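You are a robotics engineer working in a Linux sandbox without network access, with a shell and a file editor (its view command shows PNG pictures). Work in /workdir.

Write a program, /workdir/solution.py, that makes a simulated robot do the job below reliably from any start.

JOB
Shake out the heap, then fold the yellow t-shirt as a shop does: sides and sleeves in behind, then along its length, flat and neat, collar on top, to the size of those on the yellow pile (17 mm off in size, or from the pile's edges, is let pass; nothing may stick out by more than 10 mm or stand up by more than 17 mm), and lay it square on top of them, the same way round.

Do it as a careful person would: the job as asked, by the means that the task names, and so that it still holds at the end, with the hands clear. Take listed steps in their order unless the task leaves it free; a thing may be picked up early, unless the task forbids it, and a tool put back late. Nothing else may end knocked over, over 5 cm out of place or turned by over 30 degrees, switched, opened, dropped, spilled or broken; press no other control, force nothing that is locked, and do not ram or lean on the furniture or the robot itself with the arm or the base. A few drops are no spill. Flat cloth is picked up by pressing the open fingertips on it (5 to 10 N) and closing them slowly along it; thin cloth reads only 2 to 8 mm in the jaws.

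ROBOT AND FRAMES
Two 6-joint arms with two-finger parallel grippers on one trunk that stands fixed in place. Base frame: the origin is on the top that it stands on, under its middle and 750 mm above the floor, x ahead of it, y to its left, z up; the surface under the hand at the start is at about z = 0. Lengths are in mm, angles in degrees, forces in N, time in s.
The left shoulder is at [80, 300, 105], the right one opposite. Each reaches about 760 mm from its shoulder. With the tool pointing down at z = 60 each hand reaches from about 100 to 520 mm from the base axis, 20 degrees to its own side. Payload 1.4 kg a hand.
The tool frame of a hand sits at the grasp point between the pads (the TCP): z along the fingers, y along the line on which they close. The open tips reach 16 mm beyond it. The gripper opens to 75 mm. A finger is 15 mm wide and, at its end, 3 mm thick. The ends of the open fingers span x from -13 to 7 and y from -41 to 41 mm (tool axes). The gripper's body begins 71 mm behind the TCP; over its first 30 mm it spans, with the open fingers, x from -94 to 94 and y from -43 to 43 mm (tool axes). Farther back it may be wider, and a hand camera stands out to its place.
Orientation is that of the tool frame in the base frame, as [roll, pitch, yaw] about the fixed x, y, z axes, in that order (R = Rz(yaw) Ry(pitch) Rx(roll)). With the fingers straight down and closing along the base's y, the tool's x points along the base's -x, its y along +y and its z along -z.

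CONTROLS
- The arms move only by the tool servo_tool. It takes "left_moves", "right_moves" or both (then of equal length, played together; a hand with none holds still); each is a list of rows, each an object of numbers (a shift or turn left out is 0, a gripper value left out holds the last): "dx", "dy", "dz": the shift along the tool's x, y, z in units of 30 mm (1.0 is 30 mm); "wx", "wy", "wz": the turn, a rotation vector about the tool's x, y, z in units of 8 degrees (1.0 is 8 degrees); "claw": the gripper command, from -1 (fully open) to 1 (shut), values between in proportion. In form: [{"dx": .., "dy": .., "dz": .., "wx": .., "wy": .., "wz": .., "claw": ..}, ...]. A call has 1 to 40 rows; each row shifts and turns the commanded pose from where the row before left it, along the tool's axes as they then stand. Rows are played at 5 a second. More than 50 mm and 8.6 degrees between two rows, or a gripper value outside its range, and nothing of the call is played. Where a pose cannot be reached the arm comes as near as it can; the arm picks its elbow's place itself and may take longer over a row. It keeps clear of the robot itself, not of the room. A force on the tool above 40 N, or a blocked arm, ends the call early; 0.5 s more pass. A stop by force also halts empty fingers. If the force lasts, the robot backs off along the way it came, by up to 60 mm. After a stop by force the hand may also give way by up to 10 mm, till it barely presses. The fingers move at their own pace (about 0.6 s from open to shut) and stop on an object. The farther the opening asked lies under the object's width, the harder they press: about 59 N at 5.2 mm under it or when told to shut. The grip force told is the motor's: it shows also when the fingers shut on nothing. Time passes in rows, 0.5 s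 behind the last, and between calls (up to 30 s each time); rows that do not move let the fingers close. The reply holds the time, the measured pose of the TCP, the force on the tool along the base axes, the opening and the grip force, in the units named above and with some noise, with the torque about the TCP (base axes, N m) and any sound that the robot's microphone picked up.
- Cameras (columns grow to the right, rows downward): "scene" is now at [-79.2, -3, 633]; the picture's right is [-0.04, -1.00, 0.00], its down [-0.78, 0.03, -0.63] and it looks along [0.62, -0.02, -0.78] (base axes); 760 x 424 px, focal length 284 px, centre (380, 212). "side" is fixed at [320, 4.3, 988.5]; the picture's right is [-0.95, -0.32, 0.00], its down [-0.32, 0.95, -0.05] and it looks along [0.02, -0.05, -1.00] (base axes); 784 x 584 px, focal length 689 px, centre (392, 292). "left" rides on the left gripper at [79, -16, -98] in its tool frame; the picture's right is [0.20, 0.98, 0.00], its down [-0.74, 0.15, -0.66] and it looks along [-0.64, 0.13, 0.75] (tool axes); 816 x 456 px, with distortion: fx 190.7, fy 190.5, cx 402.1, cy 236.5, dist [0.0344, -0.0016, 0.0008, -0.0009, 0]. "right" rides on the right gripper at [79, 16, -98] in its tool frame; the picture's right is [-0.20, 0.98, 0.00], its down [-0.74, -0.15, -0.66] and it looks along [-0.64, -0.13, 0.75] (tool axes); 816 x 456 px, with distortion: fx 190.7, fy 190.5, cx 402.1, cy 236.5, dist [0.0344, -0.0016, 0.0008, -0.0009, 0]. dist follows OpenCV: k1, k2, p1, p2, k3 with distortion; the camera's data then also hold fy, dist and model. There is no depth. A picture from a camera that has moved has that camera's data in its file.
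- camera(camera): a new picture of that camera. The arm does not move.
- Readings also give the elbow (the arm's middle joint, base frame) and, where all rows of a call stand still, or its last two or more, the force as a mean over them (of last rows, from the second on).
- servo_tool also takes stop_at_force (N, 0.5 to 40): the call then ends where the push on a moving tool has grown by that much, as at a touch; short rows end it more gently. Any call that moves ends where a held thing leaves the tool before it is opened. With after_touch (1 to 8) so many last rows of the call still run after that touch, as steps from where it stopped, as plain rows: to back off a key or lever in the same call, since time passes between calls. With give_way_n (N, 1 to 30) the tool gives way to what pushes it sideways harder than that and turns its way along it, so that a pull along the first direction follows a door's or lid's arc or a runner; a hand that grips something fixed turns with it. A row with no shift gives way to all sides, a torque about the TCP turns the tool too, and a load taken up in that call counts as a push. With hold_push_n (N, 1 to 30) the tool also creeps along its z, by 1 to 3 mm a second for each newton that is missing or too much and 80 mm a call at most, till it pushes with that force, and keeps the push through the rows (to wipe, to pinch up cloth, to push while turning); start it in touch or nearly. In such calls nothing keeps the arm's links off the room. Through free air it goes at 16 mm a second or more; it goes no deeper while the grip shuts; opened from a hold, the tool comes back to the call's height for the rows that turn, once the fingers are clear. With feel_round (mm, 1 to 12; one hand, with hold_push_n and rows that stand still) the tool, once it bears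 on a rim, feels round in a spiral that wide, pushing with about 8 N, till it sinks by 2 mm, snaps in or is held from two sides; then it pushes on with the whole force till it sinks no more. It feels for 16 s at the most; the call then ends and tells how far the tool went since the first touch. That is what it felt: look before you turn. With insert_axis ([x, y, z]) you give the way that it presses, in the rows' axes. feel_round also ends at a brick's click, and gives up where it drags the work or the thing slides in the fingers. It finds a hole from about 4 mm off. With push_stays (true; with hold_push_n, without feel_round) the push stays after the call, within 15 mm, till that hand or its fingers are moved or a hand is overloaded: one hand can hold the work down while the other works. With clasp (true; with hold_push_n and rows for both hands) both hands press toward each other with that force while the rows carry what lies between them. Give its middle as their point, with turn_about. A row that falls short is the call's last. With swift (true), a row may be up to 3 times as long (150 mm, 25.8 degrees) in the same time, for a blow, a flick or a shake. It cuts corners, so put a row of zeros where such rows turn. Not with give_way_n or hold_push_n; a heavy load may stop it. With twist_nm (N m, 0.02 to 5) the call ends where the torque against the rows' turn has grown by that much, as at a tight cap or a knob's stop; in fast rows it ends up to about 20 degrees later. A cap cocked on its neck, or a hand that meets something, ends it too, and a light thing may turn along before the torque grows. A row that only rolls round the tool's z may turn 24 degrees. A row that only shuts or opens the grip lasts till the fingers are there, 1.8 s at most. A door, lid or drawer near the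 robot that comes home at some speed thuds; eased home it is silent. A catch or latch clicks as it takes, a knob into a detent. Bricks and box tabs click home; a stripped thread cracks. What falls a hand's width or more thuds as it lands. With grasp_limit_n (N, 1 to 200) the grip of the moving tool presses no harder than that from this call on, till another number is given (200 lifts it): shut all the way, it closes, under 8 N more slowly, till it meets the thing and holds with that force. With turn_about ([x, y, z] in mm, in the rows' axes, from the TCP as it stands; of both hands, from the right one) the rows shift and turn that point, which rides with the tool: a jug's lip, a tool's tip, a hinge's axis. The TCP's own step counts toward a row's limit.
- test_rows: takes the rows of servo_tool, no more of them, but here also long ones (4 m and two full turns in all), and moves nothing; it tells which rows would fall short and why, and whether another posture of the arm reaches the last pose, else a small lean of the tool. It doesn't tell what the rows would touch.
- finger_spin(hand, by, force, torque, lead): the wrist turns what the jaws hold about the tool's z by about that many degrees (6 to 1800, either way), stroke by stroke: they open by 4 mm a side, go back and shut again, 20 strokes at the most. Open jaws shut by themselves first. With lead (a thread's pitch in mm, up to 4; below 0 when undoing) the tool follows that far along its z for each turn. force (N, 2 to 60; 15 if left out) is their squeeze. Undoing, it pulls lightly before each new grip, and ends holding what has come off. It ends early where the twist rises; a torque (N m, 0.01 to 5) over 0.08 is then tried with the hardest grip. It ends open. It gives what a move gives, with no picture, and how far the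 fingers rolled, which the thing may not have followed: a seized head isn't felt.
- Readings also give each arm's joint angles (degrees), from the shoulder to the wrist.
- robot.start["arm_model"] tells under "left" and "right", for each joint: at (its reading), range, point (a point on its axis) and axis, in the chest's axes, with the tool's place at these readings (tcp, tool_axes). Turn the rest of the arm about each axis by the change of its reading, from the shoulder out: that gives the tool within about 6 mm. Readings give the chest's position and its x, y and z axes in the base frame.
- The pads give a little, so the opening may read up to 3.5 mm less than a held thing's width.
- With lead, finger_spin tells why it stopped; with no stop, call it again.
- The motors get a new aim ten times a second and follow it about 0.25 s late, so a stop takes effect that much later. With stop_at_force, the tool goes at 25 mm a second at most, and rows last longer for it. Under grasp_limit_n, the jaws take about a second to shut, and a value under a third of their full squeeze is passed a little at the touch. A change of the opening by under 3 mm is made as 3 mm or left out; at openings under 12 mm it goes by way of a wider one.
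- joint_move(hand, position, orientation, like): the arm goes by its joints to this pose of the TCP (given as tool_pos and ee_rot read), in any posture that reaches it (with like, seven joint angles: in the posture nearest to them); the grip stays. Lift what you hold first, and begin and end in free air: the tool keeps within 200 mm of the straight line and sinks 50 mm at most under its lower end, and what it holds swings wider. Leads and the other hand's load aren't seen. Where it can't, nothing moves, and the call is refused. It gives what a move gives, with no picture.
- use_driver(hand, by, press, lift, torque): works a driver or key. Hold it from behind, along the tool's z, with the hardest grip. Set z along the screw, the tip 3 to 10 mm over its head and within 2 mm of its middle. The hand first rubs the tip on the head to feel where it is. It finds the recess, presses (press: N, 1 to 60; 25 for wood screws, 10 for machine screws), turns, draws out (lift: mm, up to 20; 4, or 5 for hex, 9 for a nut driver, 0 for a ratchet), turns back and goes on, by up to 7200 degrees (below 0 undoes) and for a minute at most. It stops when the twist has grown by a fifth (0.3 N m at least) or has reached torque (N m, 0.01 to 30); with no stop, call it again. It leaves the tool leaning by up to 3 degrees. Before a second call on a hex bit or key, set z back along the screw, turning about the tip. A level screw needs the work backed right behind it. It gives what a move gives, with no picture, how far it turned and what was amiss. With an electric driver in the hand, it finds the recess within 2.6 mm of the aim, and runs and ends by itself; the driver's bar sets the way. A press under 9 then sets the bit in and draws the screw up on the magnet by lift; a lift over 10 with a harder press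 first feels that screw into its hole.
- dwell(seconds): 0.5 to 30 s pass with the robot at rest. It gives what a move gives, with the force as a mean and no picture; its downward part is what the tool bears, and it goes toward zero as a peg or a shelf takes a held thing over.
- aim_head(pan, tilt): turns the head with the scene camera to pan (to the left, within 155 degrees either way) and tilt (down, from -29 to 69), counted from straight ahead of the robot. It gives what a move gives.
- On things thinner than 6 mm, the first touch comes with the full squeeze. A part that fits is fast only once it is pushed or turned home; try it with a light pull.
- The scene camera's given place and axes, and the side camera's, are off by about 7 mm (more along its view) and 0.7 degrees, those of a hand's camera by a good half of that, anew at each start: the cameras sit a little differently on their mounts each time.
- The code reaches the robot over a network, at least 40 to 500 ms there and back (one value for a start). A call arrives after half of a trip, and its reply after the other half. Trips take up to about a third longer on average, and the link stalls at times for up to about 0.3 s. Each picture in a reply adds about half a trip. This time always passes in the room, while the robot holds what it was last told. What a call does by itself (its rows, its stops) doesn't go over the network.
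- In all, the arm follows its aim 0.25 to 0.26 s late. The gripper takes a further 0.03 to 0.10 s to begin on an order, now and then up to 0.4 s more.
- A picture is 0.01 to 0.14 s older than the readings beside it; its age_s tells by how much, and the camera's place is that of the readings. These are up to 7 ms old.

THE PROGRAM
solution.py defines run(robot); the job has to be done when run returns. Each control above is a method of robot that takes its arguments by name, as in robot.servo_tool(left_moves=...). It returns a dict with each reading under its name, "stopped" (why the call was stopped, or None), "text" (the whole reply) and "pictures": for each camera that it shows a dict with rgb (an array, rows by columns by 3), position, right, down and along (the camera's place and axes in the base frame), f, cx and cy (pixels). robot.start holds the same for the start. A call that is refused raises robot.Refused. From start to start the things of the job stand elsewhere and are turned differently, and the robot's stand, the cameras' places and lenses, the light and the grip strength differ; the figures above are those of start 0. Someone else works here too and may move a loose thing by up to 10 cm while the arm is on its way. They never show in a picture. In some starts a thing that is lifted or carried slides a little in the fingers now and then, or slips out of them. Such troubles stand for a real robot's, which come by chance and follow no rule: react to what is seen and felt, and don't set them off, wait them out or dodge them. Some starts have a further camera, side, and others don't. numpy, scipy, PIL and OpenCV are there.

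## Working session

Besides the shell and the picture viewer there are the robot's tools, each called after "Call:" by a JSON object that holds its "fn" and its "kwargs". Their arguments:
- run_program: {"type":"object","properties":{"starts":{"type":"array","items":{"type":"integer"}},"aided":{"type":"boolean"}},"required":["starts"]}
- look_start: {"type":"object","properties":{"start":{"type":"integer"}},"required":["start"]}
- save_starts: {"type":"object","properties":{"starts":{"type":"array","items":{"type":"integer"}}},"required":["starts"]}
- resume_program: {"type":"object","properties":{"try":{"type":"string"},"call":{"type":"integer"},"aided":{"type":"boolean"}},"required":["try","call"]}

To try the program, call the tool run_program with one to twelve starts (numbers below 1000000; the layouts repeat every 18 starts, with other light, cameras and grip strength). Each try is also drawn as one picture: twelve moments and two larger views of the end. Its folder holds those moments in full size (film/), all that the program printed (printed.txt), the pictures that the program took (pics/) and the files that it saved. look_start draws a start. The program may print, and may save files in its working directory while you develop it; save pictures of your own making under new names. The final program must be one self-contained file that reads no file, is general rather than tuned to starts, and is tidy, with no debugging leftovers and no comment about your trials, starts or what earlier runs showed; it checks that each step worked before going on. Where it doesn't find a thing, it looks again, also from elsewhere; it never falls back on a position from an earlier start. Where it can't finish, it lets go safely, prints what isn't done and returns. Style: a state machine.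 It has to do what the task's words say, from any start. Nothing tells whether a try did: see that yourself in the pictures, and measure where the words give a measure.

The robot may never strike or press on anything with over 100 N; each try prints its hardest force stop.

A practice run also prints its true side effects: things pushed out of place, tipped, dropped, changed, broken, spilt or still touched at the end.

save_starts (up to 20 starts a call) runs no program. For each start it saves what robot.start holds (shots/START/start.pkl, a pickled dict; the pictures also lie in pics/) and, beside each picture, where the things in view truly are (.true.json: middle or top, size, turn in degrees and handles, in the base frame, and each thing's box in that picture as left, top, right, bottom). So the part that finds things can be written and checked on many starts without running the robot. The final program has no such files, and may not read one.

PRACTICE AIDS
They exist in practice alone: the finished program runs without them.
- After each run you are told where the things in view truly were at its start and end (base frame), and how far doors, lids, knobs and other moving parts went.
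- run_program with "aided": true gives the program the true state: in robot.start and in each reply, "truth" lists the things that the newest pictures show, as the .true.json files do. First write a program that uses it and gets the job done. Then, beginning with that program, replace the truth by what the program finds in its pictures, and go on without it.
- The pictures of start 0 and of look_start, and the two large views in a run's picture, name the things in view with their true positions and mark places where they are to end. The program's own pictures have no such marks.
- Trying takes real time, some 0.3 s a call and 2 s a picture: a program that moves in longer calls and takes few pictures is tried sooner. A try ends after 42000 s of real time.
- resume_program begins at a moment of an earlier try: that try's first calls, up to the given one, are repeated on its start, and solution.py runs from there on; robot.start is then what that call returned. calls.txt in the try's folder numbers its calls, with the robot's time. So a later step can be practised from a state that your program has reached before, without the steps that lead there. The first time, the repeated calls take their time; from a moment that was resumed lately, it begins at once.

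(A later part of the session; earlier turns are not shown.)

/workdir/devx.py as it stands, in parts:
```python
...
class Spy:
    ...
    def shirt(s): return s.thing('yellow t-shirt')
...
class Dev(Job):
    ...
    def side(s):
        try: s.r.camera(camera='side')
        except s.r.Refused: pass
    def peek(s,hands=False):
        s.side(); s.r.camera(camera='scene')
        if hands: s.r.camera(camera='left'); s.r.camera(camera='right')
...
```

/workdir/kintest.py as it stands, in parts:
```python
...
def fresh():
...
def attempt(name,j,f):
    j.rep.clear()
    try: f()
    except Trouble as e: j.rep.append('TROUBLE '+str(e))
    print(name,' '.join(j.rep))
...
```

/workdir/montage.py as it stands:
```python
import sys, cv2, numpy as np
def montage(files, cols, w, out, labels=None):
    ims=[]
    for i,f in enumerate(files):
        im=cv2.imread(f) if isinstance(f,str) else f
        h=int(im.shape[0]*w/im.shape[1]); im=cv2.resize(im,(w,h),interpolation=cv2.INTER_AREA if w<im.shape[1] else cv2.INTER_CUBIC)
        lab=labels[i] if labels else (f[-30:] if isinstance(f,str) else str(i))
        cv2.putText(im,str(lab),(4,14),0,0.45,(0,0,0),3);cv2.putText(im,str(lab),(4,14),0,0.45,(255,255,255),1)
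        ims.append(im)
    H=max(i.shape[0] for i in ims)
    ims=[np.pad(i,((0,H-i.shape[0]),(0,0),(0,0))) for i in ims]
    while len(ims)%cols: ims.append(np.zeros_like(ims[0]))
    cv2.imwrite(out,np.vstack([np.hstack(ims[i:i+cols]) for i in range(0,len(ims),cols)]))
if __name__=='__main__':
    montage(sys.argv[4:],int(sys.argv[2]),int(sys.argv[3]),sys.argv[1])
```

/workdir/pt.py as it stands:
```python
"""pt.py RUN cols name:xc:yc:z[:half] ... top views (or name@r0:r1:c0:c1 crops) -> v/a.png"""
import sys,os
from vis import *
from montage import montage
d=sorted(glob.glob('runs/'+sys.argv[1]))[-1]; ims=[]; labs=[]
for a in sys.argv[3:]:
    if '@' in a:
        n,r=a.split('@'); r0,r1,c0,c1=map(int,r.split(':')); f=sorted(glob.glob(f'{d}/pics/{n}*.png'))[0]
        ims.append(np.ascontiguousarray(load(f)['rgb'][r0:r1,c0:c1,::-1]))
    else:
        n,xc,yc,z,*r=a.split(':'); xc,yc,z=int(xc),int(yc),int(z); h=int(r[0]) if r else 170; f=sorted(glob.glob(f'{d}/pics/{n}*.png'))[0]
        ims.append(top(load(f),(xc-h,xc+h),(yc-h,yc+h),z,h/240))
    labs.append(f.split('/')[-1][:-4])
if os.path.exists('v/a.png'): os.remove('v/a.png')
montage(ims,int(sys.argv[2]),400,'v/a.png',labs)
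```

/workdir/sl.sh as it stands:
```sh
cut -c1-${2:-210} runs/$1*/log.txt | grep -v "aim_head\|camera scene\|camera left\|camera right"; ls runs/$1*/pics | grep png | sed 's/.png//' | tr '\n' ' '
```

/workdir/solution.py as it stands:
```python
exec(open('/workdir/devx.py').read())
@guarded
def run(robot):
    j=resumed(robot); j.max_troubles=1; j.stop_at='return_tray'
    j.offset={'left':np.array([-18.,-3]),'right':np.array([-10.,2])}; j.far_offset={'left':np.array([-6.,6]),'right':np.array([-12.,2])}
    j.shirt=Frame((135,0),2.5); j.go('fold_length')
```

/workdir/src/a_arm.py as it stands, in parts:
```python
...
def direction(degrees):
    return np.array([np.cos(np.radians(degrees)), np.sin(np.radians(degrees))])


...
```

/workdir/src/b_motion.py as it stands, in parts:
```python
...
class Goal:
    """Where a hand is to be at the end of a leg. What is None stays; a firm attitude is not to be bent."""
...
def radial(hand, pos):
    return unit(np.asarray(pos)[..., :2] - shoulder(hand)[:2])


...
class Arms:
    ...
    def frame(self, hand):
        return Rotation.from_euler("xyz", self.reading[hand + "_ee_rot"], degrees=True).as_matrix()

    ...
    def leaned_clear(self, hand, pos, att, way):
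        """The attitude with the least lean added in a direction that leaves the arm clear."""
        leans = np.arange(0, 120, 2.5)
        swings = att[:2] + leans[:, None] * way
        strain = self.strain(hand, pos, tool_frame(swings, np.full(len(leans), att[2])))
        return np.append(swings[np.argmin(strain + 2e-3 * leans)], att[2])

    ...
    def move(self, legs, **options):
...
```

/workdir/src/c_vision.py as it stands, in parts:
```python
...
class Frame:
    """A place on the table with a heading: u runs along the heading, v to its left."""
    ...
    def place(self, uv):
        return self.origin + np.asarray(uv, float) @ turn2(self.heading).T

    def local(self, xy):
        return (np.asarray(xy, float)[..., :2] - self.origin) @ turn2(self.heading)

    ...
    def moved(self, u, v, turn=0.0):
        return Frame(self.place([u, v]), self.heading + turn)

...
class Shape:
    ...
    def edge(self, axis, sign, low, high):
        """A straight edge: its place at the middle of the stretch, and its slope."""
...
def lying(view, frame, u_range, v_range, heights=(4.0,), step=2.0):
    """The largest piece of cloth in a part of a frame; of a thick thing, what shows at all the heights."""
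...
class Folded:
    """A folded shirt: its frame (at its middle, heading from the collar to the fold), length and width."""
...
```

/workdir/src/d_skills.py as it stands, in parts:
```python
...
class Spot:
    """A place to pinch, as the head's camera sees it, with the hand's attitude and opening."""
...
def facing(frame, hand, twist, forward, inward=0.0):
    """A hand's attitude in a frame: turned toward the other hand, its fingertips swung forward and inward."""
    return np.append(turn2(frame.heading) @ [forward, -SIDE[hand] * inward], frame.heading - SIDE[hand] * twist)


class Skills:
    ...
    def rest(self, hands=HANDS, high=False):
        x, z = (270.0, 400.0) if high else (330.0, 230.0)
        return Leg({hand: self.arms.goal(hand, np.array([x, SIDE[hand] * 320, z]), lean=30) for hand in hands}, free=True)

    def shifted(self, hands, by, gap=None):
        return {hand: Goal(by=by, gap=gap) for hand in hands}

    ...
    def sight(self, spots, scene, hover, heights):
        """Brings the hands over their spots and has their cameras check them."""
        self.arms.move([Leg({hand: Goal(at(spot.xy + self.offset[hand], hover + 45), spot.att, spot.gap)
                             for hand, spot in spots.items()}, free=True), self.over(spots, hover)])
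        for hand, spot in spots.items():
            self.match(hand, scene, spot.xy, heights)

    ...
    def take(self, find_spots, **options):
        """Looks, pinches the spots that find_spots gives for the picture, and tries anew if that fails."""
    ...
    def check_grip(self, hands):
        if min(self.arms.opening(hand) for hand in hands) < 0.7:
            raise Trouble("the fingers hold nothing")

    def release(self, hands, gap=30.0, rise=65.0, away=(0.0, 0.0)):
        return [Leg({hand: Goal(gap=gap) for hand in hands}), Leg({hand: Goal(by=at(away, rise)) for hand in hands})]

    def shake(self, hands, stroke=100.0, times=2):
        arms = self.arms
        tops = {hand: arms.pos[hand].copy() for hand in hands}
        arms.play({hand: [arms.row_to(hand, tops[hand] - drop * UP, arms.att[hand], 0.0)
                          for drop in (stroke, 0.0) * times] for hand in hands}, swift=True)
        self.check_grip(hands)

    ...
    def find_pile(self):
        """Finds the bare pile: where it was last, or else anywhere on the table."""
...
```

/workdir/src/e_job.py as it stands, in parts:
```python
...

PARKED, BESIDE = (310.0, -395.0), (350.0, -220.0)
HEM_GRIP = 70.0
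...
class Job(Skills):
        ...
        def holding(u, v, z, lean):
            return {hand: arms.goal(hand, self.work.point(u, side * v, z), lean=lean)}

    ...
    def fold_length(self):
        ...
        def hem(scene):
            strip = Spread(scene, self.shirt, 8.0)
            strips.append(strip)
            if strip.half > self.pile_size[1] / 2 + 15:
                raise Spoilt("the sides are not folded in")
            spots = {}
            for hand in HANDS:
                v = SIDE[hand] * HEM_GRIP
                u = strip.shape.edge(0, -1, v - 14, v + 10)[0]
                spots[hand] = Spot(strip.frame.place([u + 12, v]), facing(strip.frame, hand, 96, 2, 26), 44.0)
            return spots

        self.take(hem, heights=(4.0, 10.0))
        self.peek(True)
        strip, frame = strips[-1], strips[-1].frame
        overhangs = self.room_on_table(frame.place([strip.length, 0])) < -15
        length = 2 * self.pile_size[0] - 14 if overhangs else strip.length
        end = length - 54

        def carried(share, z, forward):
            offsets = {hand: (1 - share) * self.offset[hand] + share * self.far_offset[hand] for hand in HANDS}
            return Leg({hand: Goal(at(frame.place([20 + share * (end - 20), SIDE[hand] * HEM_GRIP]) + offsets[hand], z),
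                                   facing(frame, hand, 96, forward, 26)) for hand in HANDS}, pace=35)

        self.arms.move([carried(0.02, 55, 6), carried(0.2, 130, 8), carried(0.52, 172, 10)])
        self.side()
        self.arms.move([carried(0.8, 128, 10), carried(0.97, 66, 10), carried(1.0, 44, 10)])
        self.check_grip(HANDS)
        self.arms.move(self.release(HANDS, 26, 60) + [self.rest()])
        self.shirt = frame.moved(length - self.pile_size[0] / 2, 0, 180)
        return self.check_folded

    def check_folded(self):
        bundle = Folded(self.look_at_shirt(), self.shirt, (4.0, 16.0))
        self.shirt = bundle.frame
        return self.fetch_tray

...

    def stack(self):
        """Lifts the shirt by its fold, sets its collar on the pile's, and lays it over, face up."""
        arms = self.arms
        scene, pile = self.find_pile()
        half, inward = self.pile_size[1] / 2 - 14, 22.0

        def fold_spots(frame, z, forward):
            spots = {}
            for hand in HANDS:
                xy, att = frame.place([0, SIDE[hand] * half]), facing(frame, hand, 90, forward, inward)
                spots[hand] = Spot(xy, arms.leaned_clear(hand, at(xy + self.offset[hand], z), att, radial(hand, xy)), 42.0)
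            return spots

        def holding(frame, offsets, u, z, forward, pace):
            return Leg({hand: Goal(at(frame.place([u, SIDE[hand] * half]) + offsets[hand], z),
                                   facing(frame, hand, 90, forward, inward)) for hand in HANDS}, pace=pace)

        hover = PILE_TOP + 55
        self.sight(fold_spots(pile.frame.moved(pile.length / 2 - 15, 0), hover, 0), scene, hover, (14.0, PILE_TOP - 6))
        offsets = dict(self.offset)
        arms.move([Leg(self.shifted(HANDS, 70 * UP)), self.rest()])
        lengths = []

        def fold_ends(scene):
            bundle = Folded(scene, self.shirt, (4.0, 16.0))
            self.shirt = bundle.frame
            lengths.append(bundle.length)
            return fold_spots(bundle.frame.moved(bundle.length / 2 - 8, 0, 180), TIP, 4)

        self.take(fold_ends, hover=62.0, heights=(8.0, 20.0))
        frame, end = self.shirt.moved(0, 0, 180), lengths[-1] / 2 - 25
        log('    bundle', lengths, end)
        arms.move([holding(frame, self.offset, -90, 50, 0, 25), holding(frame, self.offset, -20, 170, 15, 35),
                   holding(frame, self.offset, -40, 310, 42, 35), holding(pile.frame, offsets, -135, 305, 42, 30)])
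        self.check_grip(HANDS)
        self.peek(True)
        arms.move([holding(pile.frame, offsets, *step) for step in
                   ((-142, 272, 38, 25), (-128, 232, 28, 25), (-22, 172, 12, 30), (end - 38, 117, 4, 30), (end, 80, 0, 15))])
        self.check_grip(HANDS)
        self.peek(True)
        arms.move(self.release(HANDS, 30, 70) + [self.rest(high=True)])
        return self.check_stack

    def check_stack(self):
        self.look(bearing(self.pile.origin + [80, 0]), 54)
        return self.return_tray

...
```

```bash
cd /workdir && python - <<'E'
s=open('src/e_job.py').read()
s=s.replace("end = length - 54","end = length - 72")
s=s.replace("        self.peek(True)\n        strip, frame","        strip, frame")
s=s.replace("""        self.arms.move([carried(0.02, 55, 6), carried(0.2, 130, 8), carried(0.52, 172, 10)])
        self.side()
        self.arms.move([carried(0.8, 128, 10), carried(0.97, 66, 10), carried(1.0, 44, 10)])
        self.check_grip(HANDS)
        self.arms.move(self.release(HANDS, 26, 60) + [self.rest()])
""","""        self.arms.move([carried(0.02, 55, 6), carried(0.2, 126, 8), carried(0.52, 166, 10), carried(0.8, 126, 10),
                        carried(0.97, 68, 10), carried(1.0, 48, 10)])
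        self.check_grip(HANDS)
        self.arms.move(self.smooth_off(frame.heading) + [self.rest()])
""")
s=s.replace("(350.0, -220.0)","(378.0, -215.0)")
s=s.replace("holding(frame, self.offset, -40, 310, 42, 35), holding(pile.frame, offsets, -135, 305, 42, 30)","holding(frame, self.offset, -60, 292, 46, 35), holding(pile.frame, offsets, -128, 286, 48, 30)")
s=s.replace("((-142, 272, 38, 25), (-128, 232, 28, 25), (-22, 172, 12, 30), (end - 38, 117, 4, 30), (end, 80, 0, 15))","((-134, 266, 44, 25), (-126, 230, 32, 25), (-22, 172, 20, 30), (end - 38, 117, 12, 30), (end, 82, 10, 15))")
s=s.replace("        arms.move(self.release(HANDS, 30, 70) + [self.rest(high=True)])\n        return self.check_stack","        arms.move(self.smooth_off(pile.frame.heading) + [self.rest(high=True)])\n        return self.check_stack")
s=s.replace("lengths[-1] / 2 - 25","self.pile_size[0] / 2 - 28")
open('src/e_job.py','w').write(s)
s=open('src/d_skills.py').read()
s=s.replace("    def shake(self",'''    def smooth_off(self, heading):
        """The legs that let go of an edge which stands in the jaws, and stroke it over in a direction."""
        way = direction(heading)
        return [Leg(self.shifted(HANDS, at(9 * way, 0.0), 22.0), rows=2), Leg(self.shifted(HANDS, at(22 * way, 14.0)), pace=18),
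                Leg(self.shifted(HANDS, 55 * UP))]

    def shake(self''')
open('src/d_skills.py','w').write(s)
E
python dryx.py '038*/pics/088_scene.png,036*/pics/104_scene.png,036*/pics/104_scene.png,036*/pics/117_scene.png,036*/pics/117_scene.png,036*/pics/104_scene.png' 0 | grep -v ">>" | grep -v "^      " | tr '\n' ';'
```

```text
= fold_length t=0 #0;   STRAIN 0.83;   STRAIN 1.14;   STRAIN 0.73;= check_folded t=14.7 #8;= fetch_tray t=14.7 #10;= fetch_tray t=22.9 #21;= fetch_tray t=31.7 #30;= TROUBLE Trouble the yellow pile is not seen | line ['find_pile'];= STOP;= END t=33.6 real 1;;
```

```bash
cd /workdir && cat > /tmp/k1.py <<'E'
exec(open('/workdir/kintest.py').read())
class P: pass
def run(px,py,bx=440,by=18):
    j=fresh(); j.pile_size=np.array([224,186.])
    p=P(); p.frame=Frame((px,py),0); p.length=221; p.width=186; j.pile=p.frame
    j.find_pile=lambda:(None,p); j.peek=lambda *a:None
    b=P(); b.frame=Frame((bx,by),182); b.length=222; b.width=186
    globals()['Folded']=lambda *a:b; j.shirt=b.frame
    j.offset={'left':np.array([-8.,8]),'right':np.array([-6.,4])}
    attempt(f'{px},{py}',j,j.stack)
for p in [(378,-215),(365,-230),(395,-230),(378,-245)]: run(*p)
E
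python /tmp/k1.py
```

```text
378,-215 0.0 0.0 0.0 0.0 0.0 0.0 0.0 0.0
365,-230 0.0 0.0 0.0 0.0 0.0 0.1 0.2 0.0
395,-230 0.0 0.0 0.0 0.0 0.0 0.0 0.0 0.0
378,-245 0.0 0.0 0.0 0.0 0.0 0.0 0.0 0.0
```

Call:
{"fn": "resume_program", "kwargs": {"try": "038_start26", "call": 68, "aided": true}}

```text
start 26: the program ran to its end; ended at 210 s after 52 calls; force stops 0; side effects: rs tray was pushed out of place; picture: runs/040_start26/film.png
truly, at the start (base frame, mm): yellow t-shirt middle [366.0, -66.0, 33.0], its own corners (two of the hem, then the upper outer ends) [[378.0, -44.0, 1.0], [378.0, -96.0, 2.0], [414.0, -143.0, 1.0], [309.0, -27.0, 1.0]], the middle of its top edge [373.0, -91.0, 69.0], 18% lying open; folded yellow t-shirt middle [338.0, -446.0, 35.0], turned 96.0 degrees; folded yellow t-shirt middle [334.0, -445.0, 14.0], turned 95.0 degrees; stock tray middle [337.0, -443.0, 11.0], turned 96.0 degrees
truly, at the end (base frame, mm): yellow t-shirt middle [400.0, -236.0, 59.0], its own corners (two of the hem, then the upper outer ends) [[325.0, -335.0, 41.0], [333.0, -209.0, 61.0], [351.0, -259.0, 61.0], [352.0, -213.0, 67.0]], the middle of its top edge [290.0, -245.0, 47.0], 28% lying open; folded yellow t-shirt middle [380.0, -228.0, 35.0], turned 92.0 degrees; folded yellow t-shirt middle [378.0, -223.0, 14.0], turned 90.0 degrees; stock tray middle [380.0, -225.0, 11.0], turned 91.0 degrees
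```

```bash
cd /workdir && sh sl.sh 040 | sed -n '4,12p;/= stack/,$p'
```

```text
    match left [142, 64] offset [-20, 4]
    match right [143, -76] offset [-7, 8]
 #7 [11s t=134.7]    | l4 [125,67,23] e[2,-1,13] a[2,-21,-94] F[0,2,14] g43.5/0 | r4 [133,-68,23] e[-4,0,12] a[2,31,98] F[-1,-3,12] g43.2/0
 #8 [58s t=141.3]    | l3 [128,61,24] e[8,-9,11] a[2,-21,-94] F[0,1,8] g4.2/12 | r3 [139,-60,23] e[-1,8,9] a[2,31,99] F[1,1,2] g4.5/16
 #9 [93s t=145.7]    | l18 [486,83,49] e[0,-2,1] a[11,-26,-94] F[-3,0,-1] g4.2/11 | r18 [479,-56,54] e[-7,3,6] a[13,29,98] F[-2,0,0] g4.5/15
 #10 [109s t=150.1]    | l19 [333,319,230] e[3,-1,0] a[30,2,4] F[0,-2,-1] g22.1/0 | r19 [329,-320,232] e[-1,0,2] a[30,-2,-4] F[2,1,3] g22.4/0
= check_folded t=150.1 #10
 #11 [110s t=] camera side  [[534,-23,12],[517,30,4],[450,3,12],[452,52,17]] n[543,28,2] open 0.29 top 44.0
= fetch_tray t=150.1 #12
= stack t=167.8 #24
 #25 [125s t=168.8]    | l1 [272,318,401] e[2,-2,1] a[57,5,5] F[0,0,1] g22.1/0 | r1 [266,-322,404] e[-4,-2,4] a[57,-5,-5] F[0,-2,-1] g16.3/0
 #28 [128s t=174.0]    | l14 [459,-148,106] e[4,-1,5] a[17,-39,-86] F[-1,1,-1] g43.2/0 | r14 [475,-301,104] e[-4,1,3] a[1,22,94] F[0,1,1] g40.3/0
    match left [474, -152] offset [-9, 4]
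    match right [486, -310] offset [-2, 11]
 #31 [131s t=177.9]    | l14 [335,320,228] e[5,0,-2] a[30,2,4] F[2,-1,4] g43.2/0 | r14 [329,-320,233] e[-1,0,3] a[30,-2,-4] F[1,0,0] g40.3/0
 #34 [134s t=183.1]    | l15 [338,89,64] e[4,0,2] a[5,-22,-87] F[-4,1,-2] g43.2/0 | r15 [344,-60,65] e[-4,1,3] a[3,22,93] F[-4,-3,-2] g40.3/0
    match left [343, 85] offset [-9, 10]
    match right [351, -73] offset [-6, 5]
 #37 [150s t=185.5]    | l7 [343,91,21] e[9,-4,16] a[5,-22,-87] F[0,1,10] g43.2/0 | r7 [348,-62,22] e[3,6,17] a[3,22,93] F[-2,0,6] g40.3/0
 #38 [227s t=192.5]    | l4 [345,91,22] e[20,-9,17] a[5,-22,-87] F[0,1,5] g7.0/24 | r4 [354,-61,26] e[11,12,21] a[3,22,93] F[0,0,5] g6.1/36
    bundle [np.float64(206.87790697674419)] 84.0
 #39 [280s t=198.0]    | l23 [243,-166,284] e[2,0,-2] a[53,-28,-86] F[0,8,-5] g6.4/22 | r23 [256,-317,286] e[-4,-1,0] a[61,24,102] F[2,1,-2] g5.8/34
 #40 [282s t=] camera side  [[301,-327,116],[290,-206,113],[271,-263,161],[276,-217,154]] n[271,-251,69] open 0.1 top 297.0
 #44 [337s t=202.7]    | l17 [453,-151,84] e[1,-2,2] a[20,-31,-86] F[-4,3,-1] g6.4/22 | r17 [470,-299,87] e[-1,1,5] a[8,23,94] F[-2,0,-1] g5.1/56
 #45 [339s t=] camera side  [[325,-335,41],[334,-209,62],[351,-259,61],[352,-212,67]] n[291,-246,47] open 0.26 top 96.0
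 #49 [368s t=207.8]    | l19 [272,320,400] e[2,0,0] a[57,5,5] F[0,-2,-4] g21.4/0 | r19 [267,-318,403] e[-3,2,3] a[57,-5,-5] F[-1,2,0] g21.8/0
= check_stack t=207.8 #49
 #50 [368s t=] camera side  [[325,-335,41],[333,-209,61],[351,-259,61],[352,-213,67]] n[290,-245,47] open 0.28 top 90.0
= return_tray t=209.4 #52
= STOP
= END t=209.4 real 370
090_side 092_scene 094_left 095_right 102_side 103_scene 106_scene 108_right 116_scene 119_scene 121_left 122_right 126_scene 128_left 129_right 134_side 135_scene 136_left 137_right 139_side 140_scene 141_left 142_right 144_side 146_scene 
```

```bash
cd /workdir && python pt.py '040*' 4 102:440:20:20 144:385:-230:60 146:385:-230:60 135@0:260:330:680 136@0:456:130:690 137@0:456:130:690 141@0:456:130:690 142@0:456:130:690
```

```text
(no output)
```

View /workdir/v/a.png

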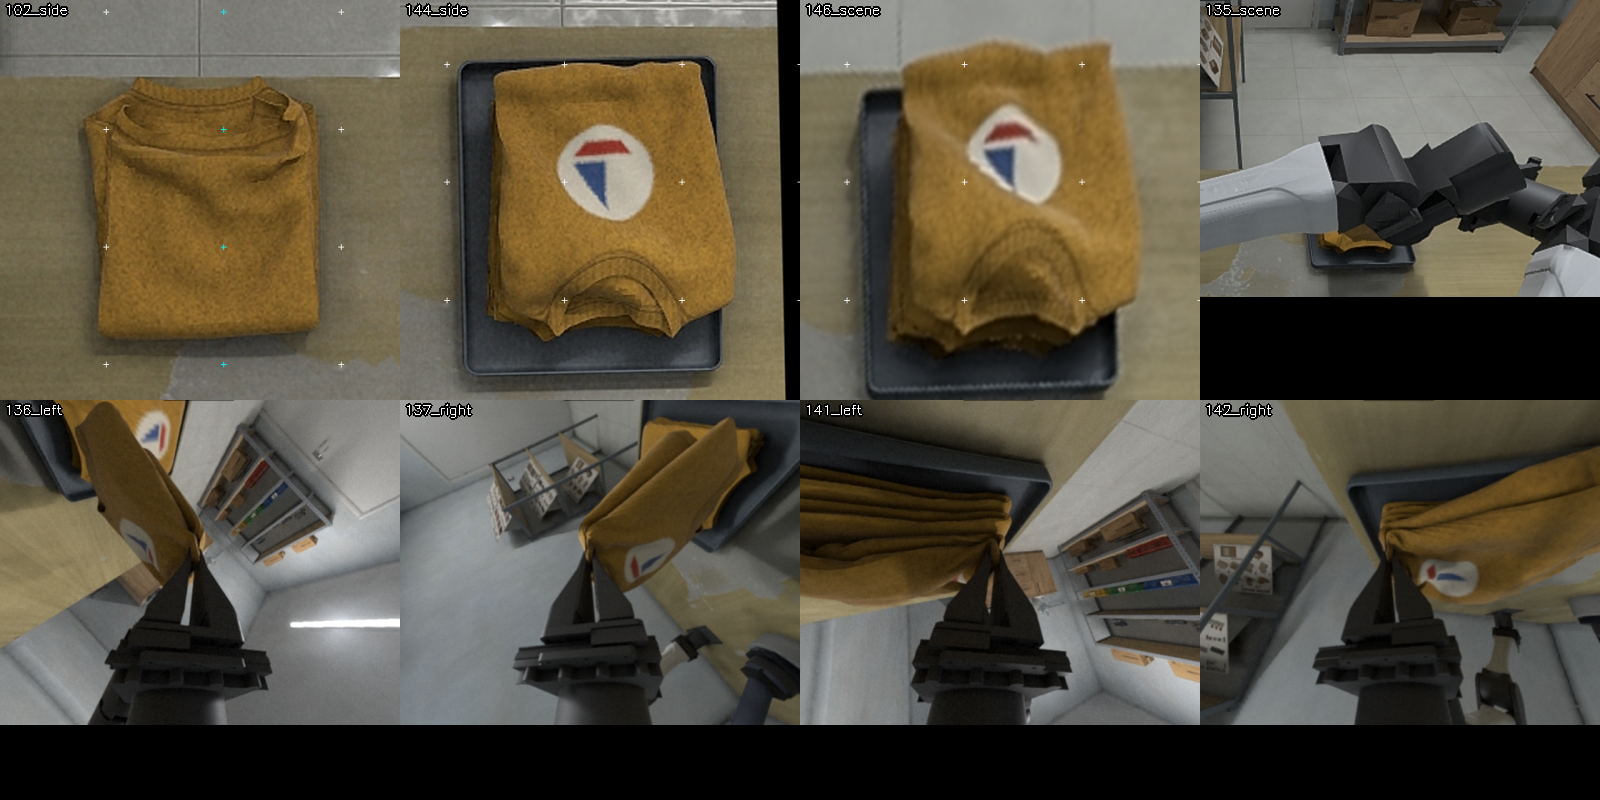

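```bash
cd /workdir && cp -r src /tmp/src_bak_040 && python - <<'E'
s=open('src/e_job.py').read()
s=s.replace("[u + 12, v]), facing(strip.frame, hand, 96, 2, 26), 44.0)","[u + 7, v]), facing(strip.frame, hand, 96, 2, 26), 34.0)")
a=s.index("        overhangs = self.room_on_table"); b=s.index("    def check_folded")
s=s[:a]+'''
        def carried(u, z, forward):
            return Leg({hand: Goal(at(frame.place([u, SIDE[hand] * (HEM_GRIP - 3)]) + self.offset[hand], z),
                                   facing(frame, hand, 96, forward, 27)) for hand in HANDS}, pace=35)

        legs = [carried(22, 60, 6), carried(45, 150, 22), carried(56, 237, 40)]
        self.offset = dict(self.far_offset)
        self.arms.move(legs + [carried(140, 185, 20), carried(240, 130, 5), carried(298, 74, -5)])
        self.peek(True)
        self.arms.move([carried(311, 48, -8)])
        self.check_grip(HANDS)
        self.arms.move(self.smooth_off(frame.heading) + [self.rest()])
        self.shirt = frame.moved(362 - self.pile_size[0] / 2, 0, 180)
        return self.check_folded

'''+s[b:]
a=s.index("    def stack(self):"); b=s.index("    def check_stack")
s=s[:a]+'''    def stack(self):
        """Lifts the shirt by its shoulders and hem together, sets its fold on the pile's, and lays it over, face up."""
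        arms = self.arms
        scene, pile = self.find_pile()
        half, inward = self.pile_size[1] / 2 - 18, 22.0

        def spot(hand, frame, u, z, forward):
            xy, att = frame.place([u, SIDE[hand] * half]), facing(frame, hand, 90, forward, inward)
            return Spot(xy, arms.leaned_clear(hand, at(xy + self.offset[hand], z), att, radial(hand, xy)), 54.0)

        def holding(frame, offsets, u, z, forward, pace):
            return Leg({hand: Goal(at(frame.place([u, SIDE[hand] * half]) + offsets[hand], z),
                                   facing(frame, hand, 90, forward, inward + forward / 8)) for hand in HANDS}, pace=pace)

        hover = PILE_TOP + 55
        self.sight({hand: spot(hand, pile.frame, -pile.length / 2 + 45, hover, 20) for hand in HANDS}, scene, hover, (14.0, PILE_TOP - 6))
        offsets = dict(self.offset)
        arms.move([Leg(self.shifted(HANDS, 70 * UP)), self.rest()])
        self.offset = dict(self.far_offset)

        def shoulders(scene):
            self.shirt = Folded(scene, self.shirt, (4.0, 16.0)).frame
            frame = self.shirt.moved(0, 0, 180)
            shape = lying(scene, frame, (-170, 170), (-150, 150), (5.0, 12.0))
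            return {hand: spot(hand, frame, shape.edge(0, 1, SIDE[hand] * (half - 4) - 9, SIDE[hand] * (half - 4) + 9)[0] - 16, TIP, -13)
                    for hand in HANDS}

        spots = self.take(shoulders, hover=66.0, heights=(5.0, 12.0))
        frame = self.shirt.moved(0, 0, 180)
        grip = np.mean([frame.local(spot.xy)[0] for spot in spots.values()]) - 10
        log('    grip', grip)
        self.peek(True)
        arms.move([holding(frame, self.offset, grip + 5, 60, -5, 25), holding(frame, self.offset, grip - 40, 170, 15, 35),
                   holding(frame, self.offset, grip - 70, 295, 40, 35), holding(pile.frame, offsets, 115, 295, 48, 30)])
        self.peek()
        self.check_grip(HANDS)
        arms.move([holding(pile.frame, offsets, *step) for step in
                   ((120, 245, 42, 25), (20, 175, 32, 30), (-grip + 35, 115, 32, 30), (-grip - 8, 80, 35, 15))])
        self.check_grip(HANDS)
        self.peek(True)
        arms.move(self.smooth_off(pile.frame.heading + 180) + [self.rest(high=True)])
        return self.check_stack

'''+s[b:]
s=s.replace("(378.0, -215.0)","(365.0, -215.0)")
open('src/e_job.py','w').write(s)
E
python dryx.py '038*/pics/088_scene.png,038*/pics/114_scene.png,038*/pics/114_scene.png,038*/pics/127_scene.png,038*/pics/127_scene.png,038*/pics/127_scene.png,038*/pics/114_scene.png' 0 | grep -v ">>" | tr '\n' ';'
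```

```text
= fold_length t=0 #0;   STRAIN 0.97;      left 4 5 [119, 61, 11, 3, -26, -94] slack 30 body 1;      right 4 5 [129, -74, 11, 1, 26, 98] slack 28 body 11;   STRAIN 1.18;      left 0 3 [119, 61, 11, 3, -26, -94] slack 30 body 1;      right 1 3 [129, -74, 1, 1, 26, 98] slack 27 body 4;   STRAIN 0.75;      left 0 43 [119, 61, 0, 2, -21, -93] slack 33 body 2;      right 0 43 [129, -74, 1, 1, 26, 98] slack 27 body 4;= check_folded t=16.4 #13;= fetch_tray t=16.4 #15;= stack t=17.7 #18;   STRAIN 0.58;      right 2 7 [458, -77, 52, -12, 22, 88] slack 3 body 162;    grip 75.1;= check_stack t=47.0 #41;= return_tray t=47.0 #44;= STOP;= END t=47.0 real 1;;
```

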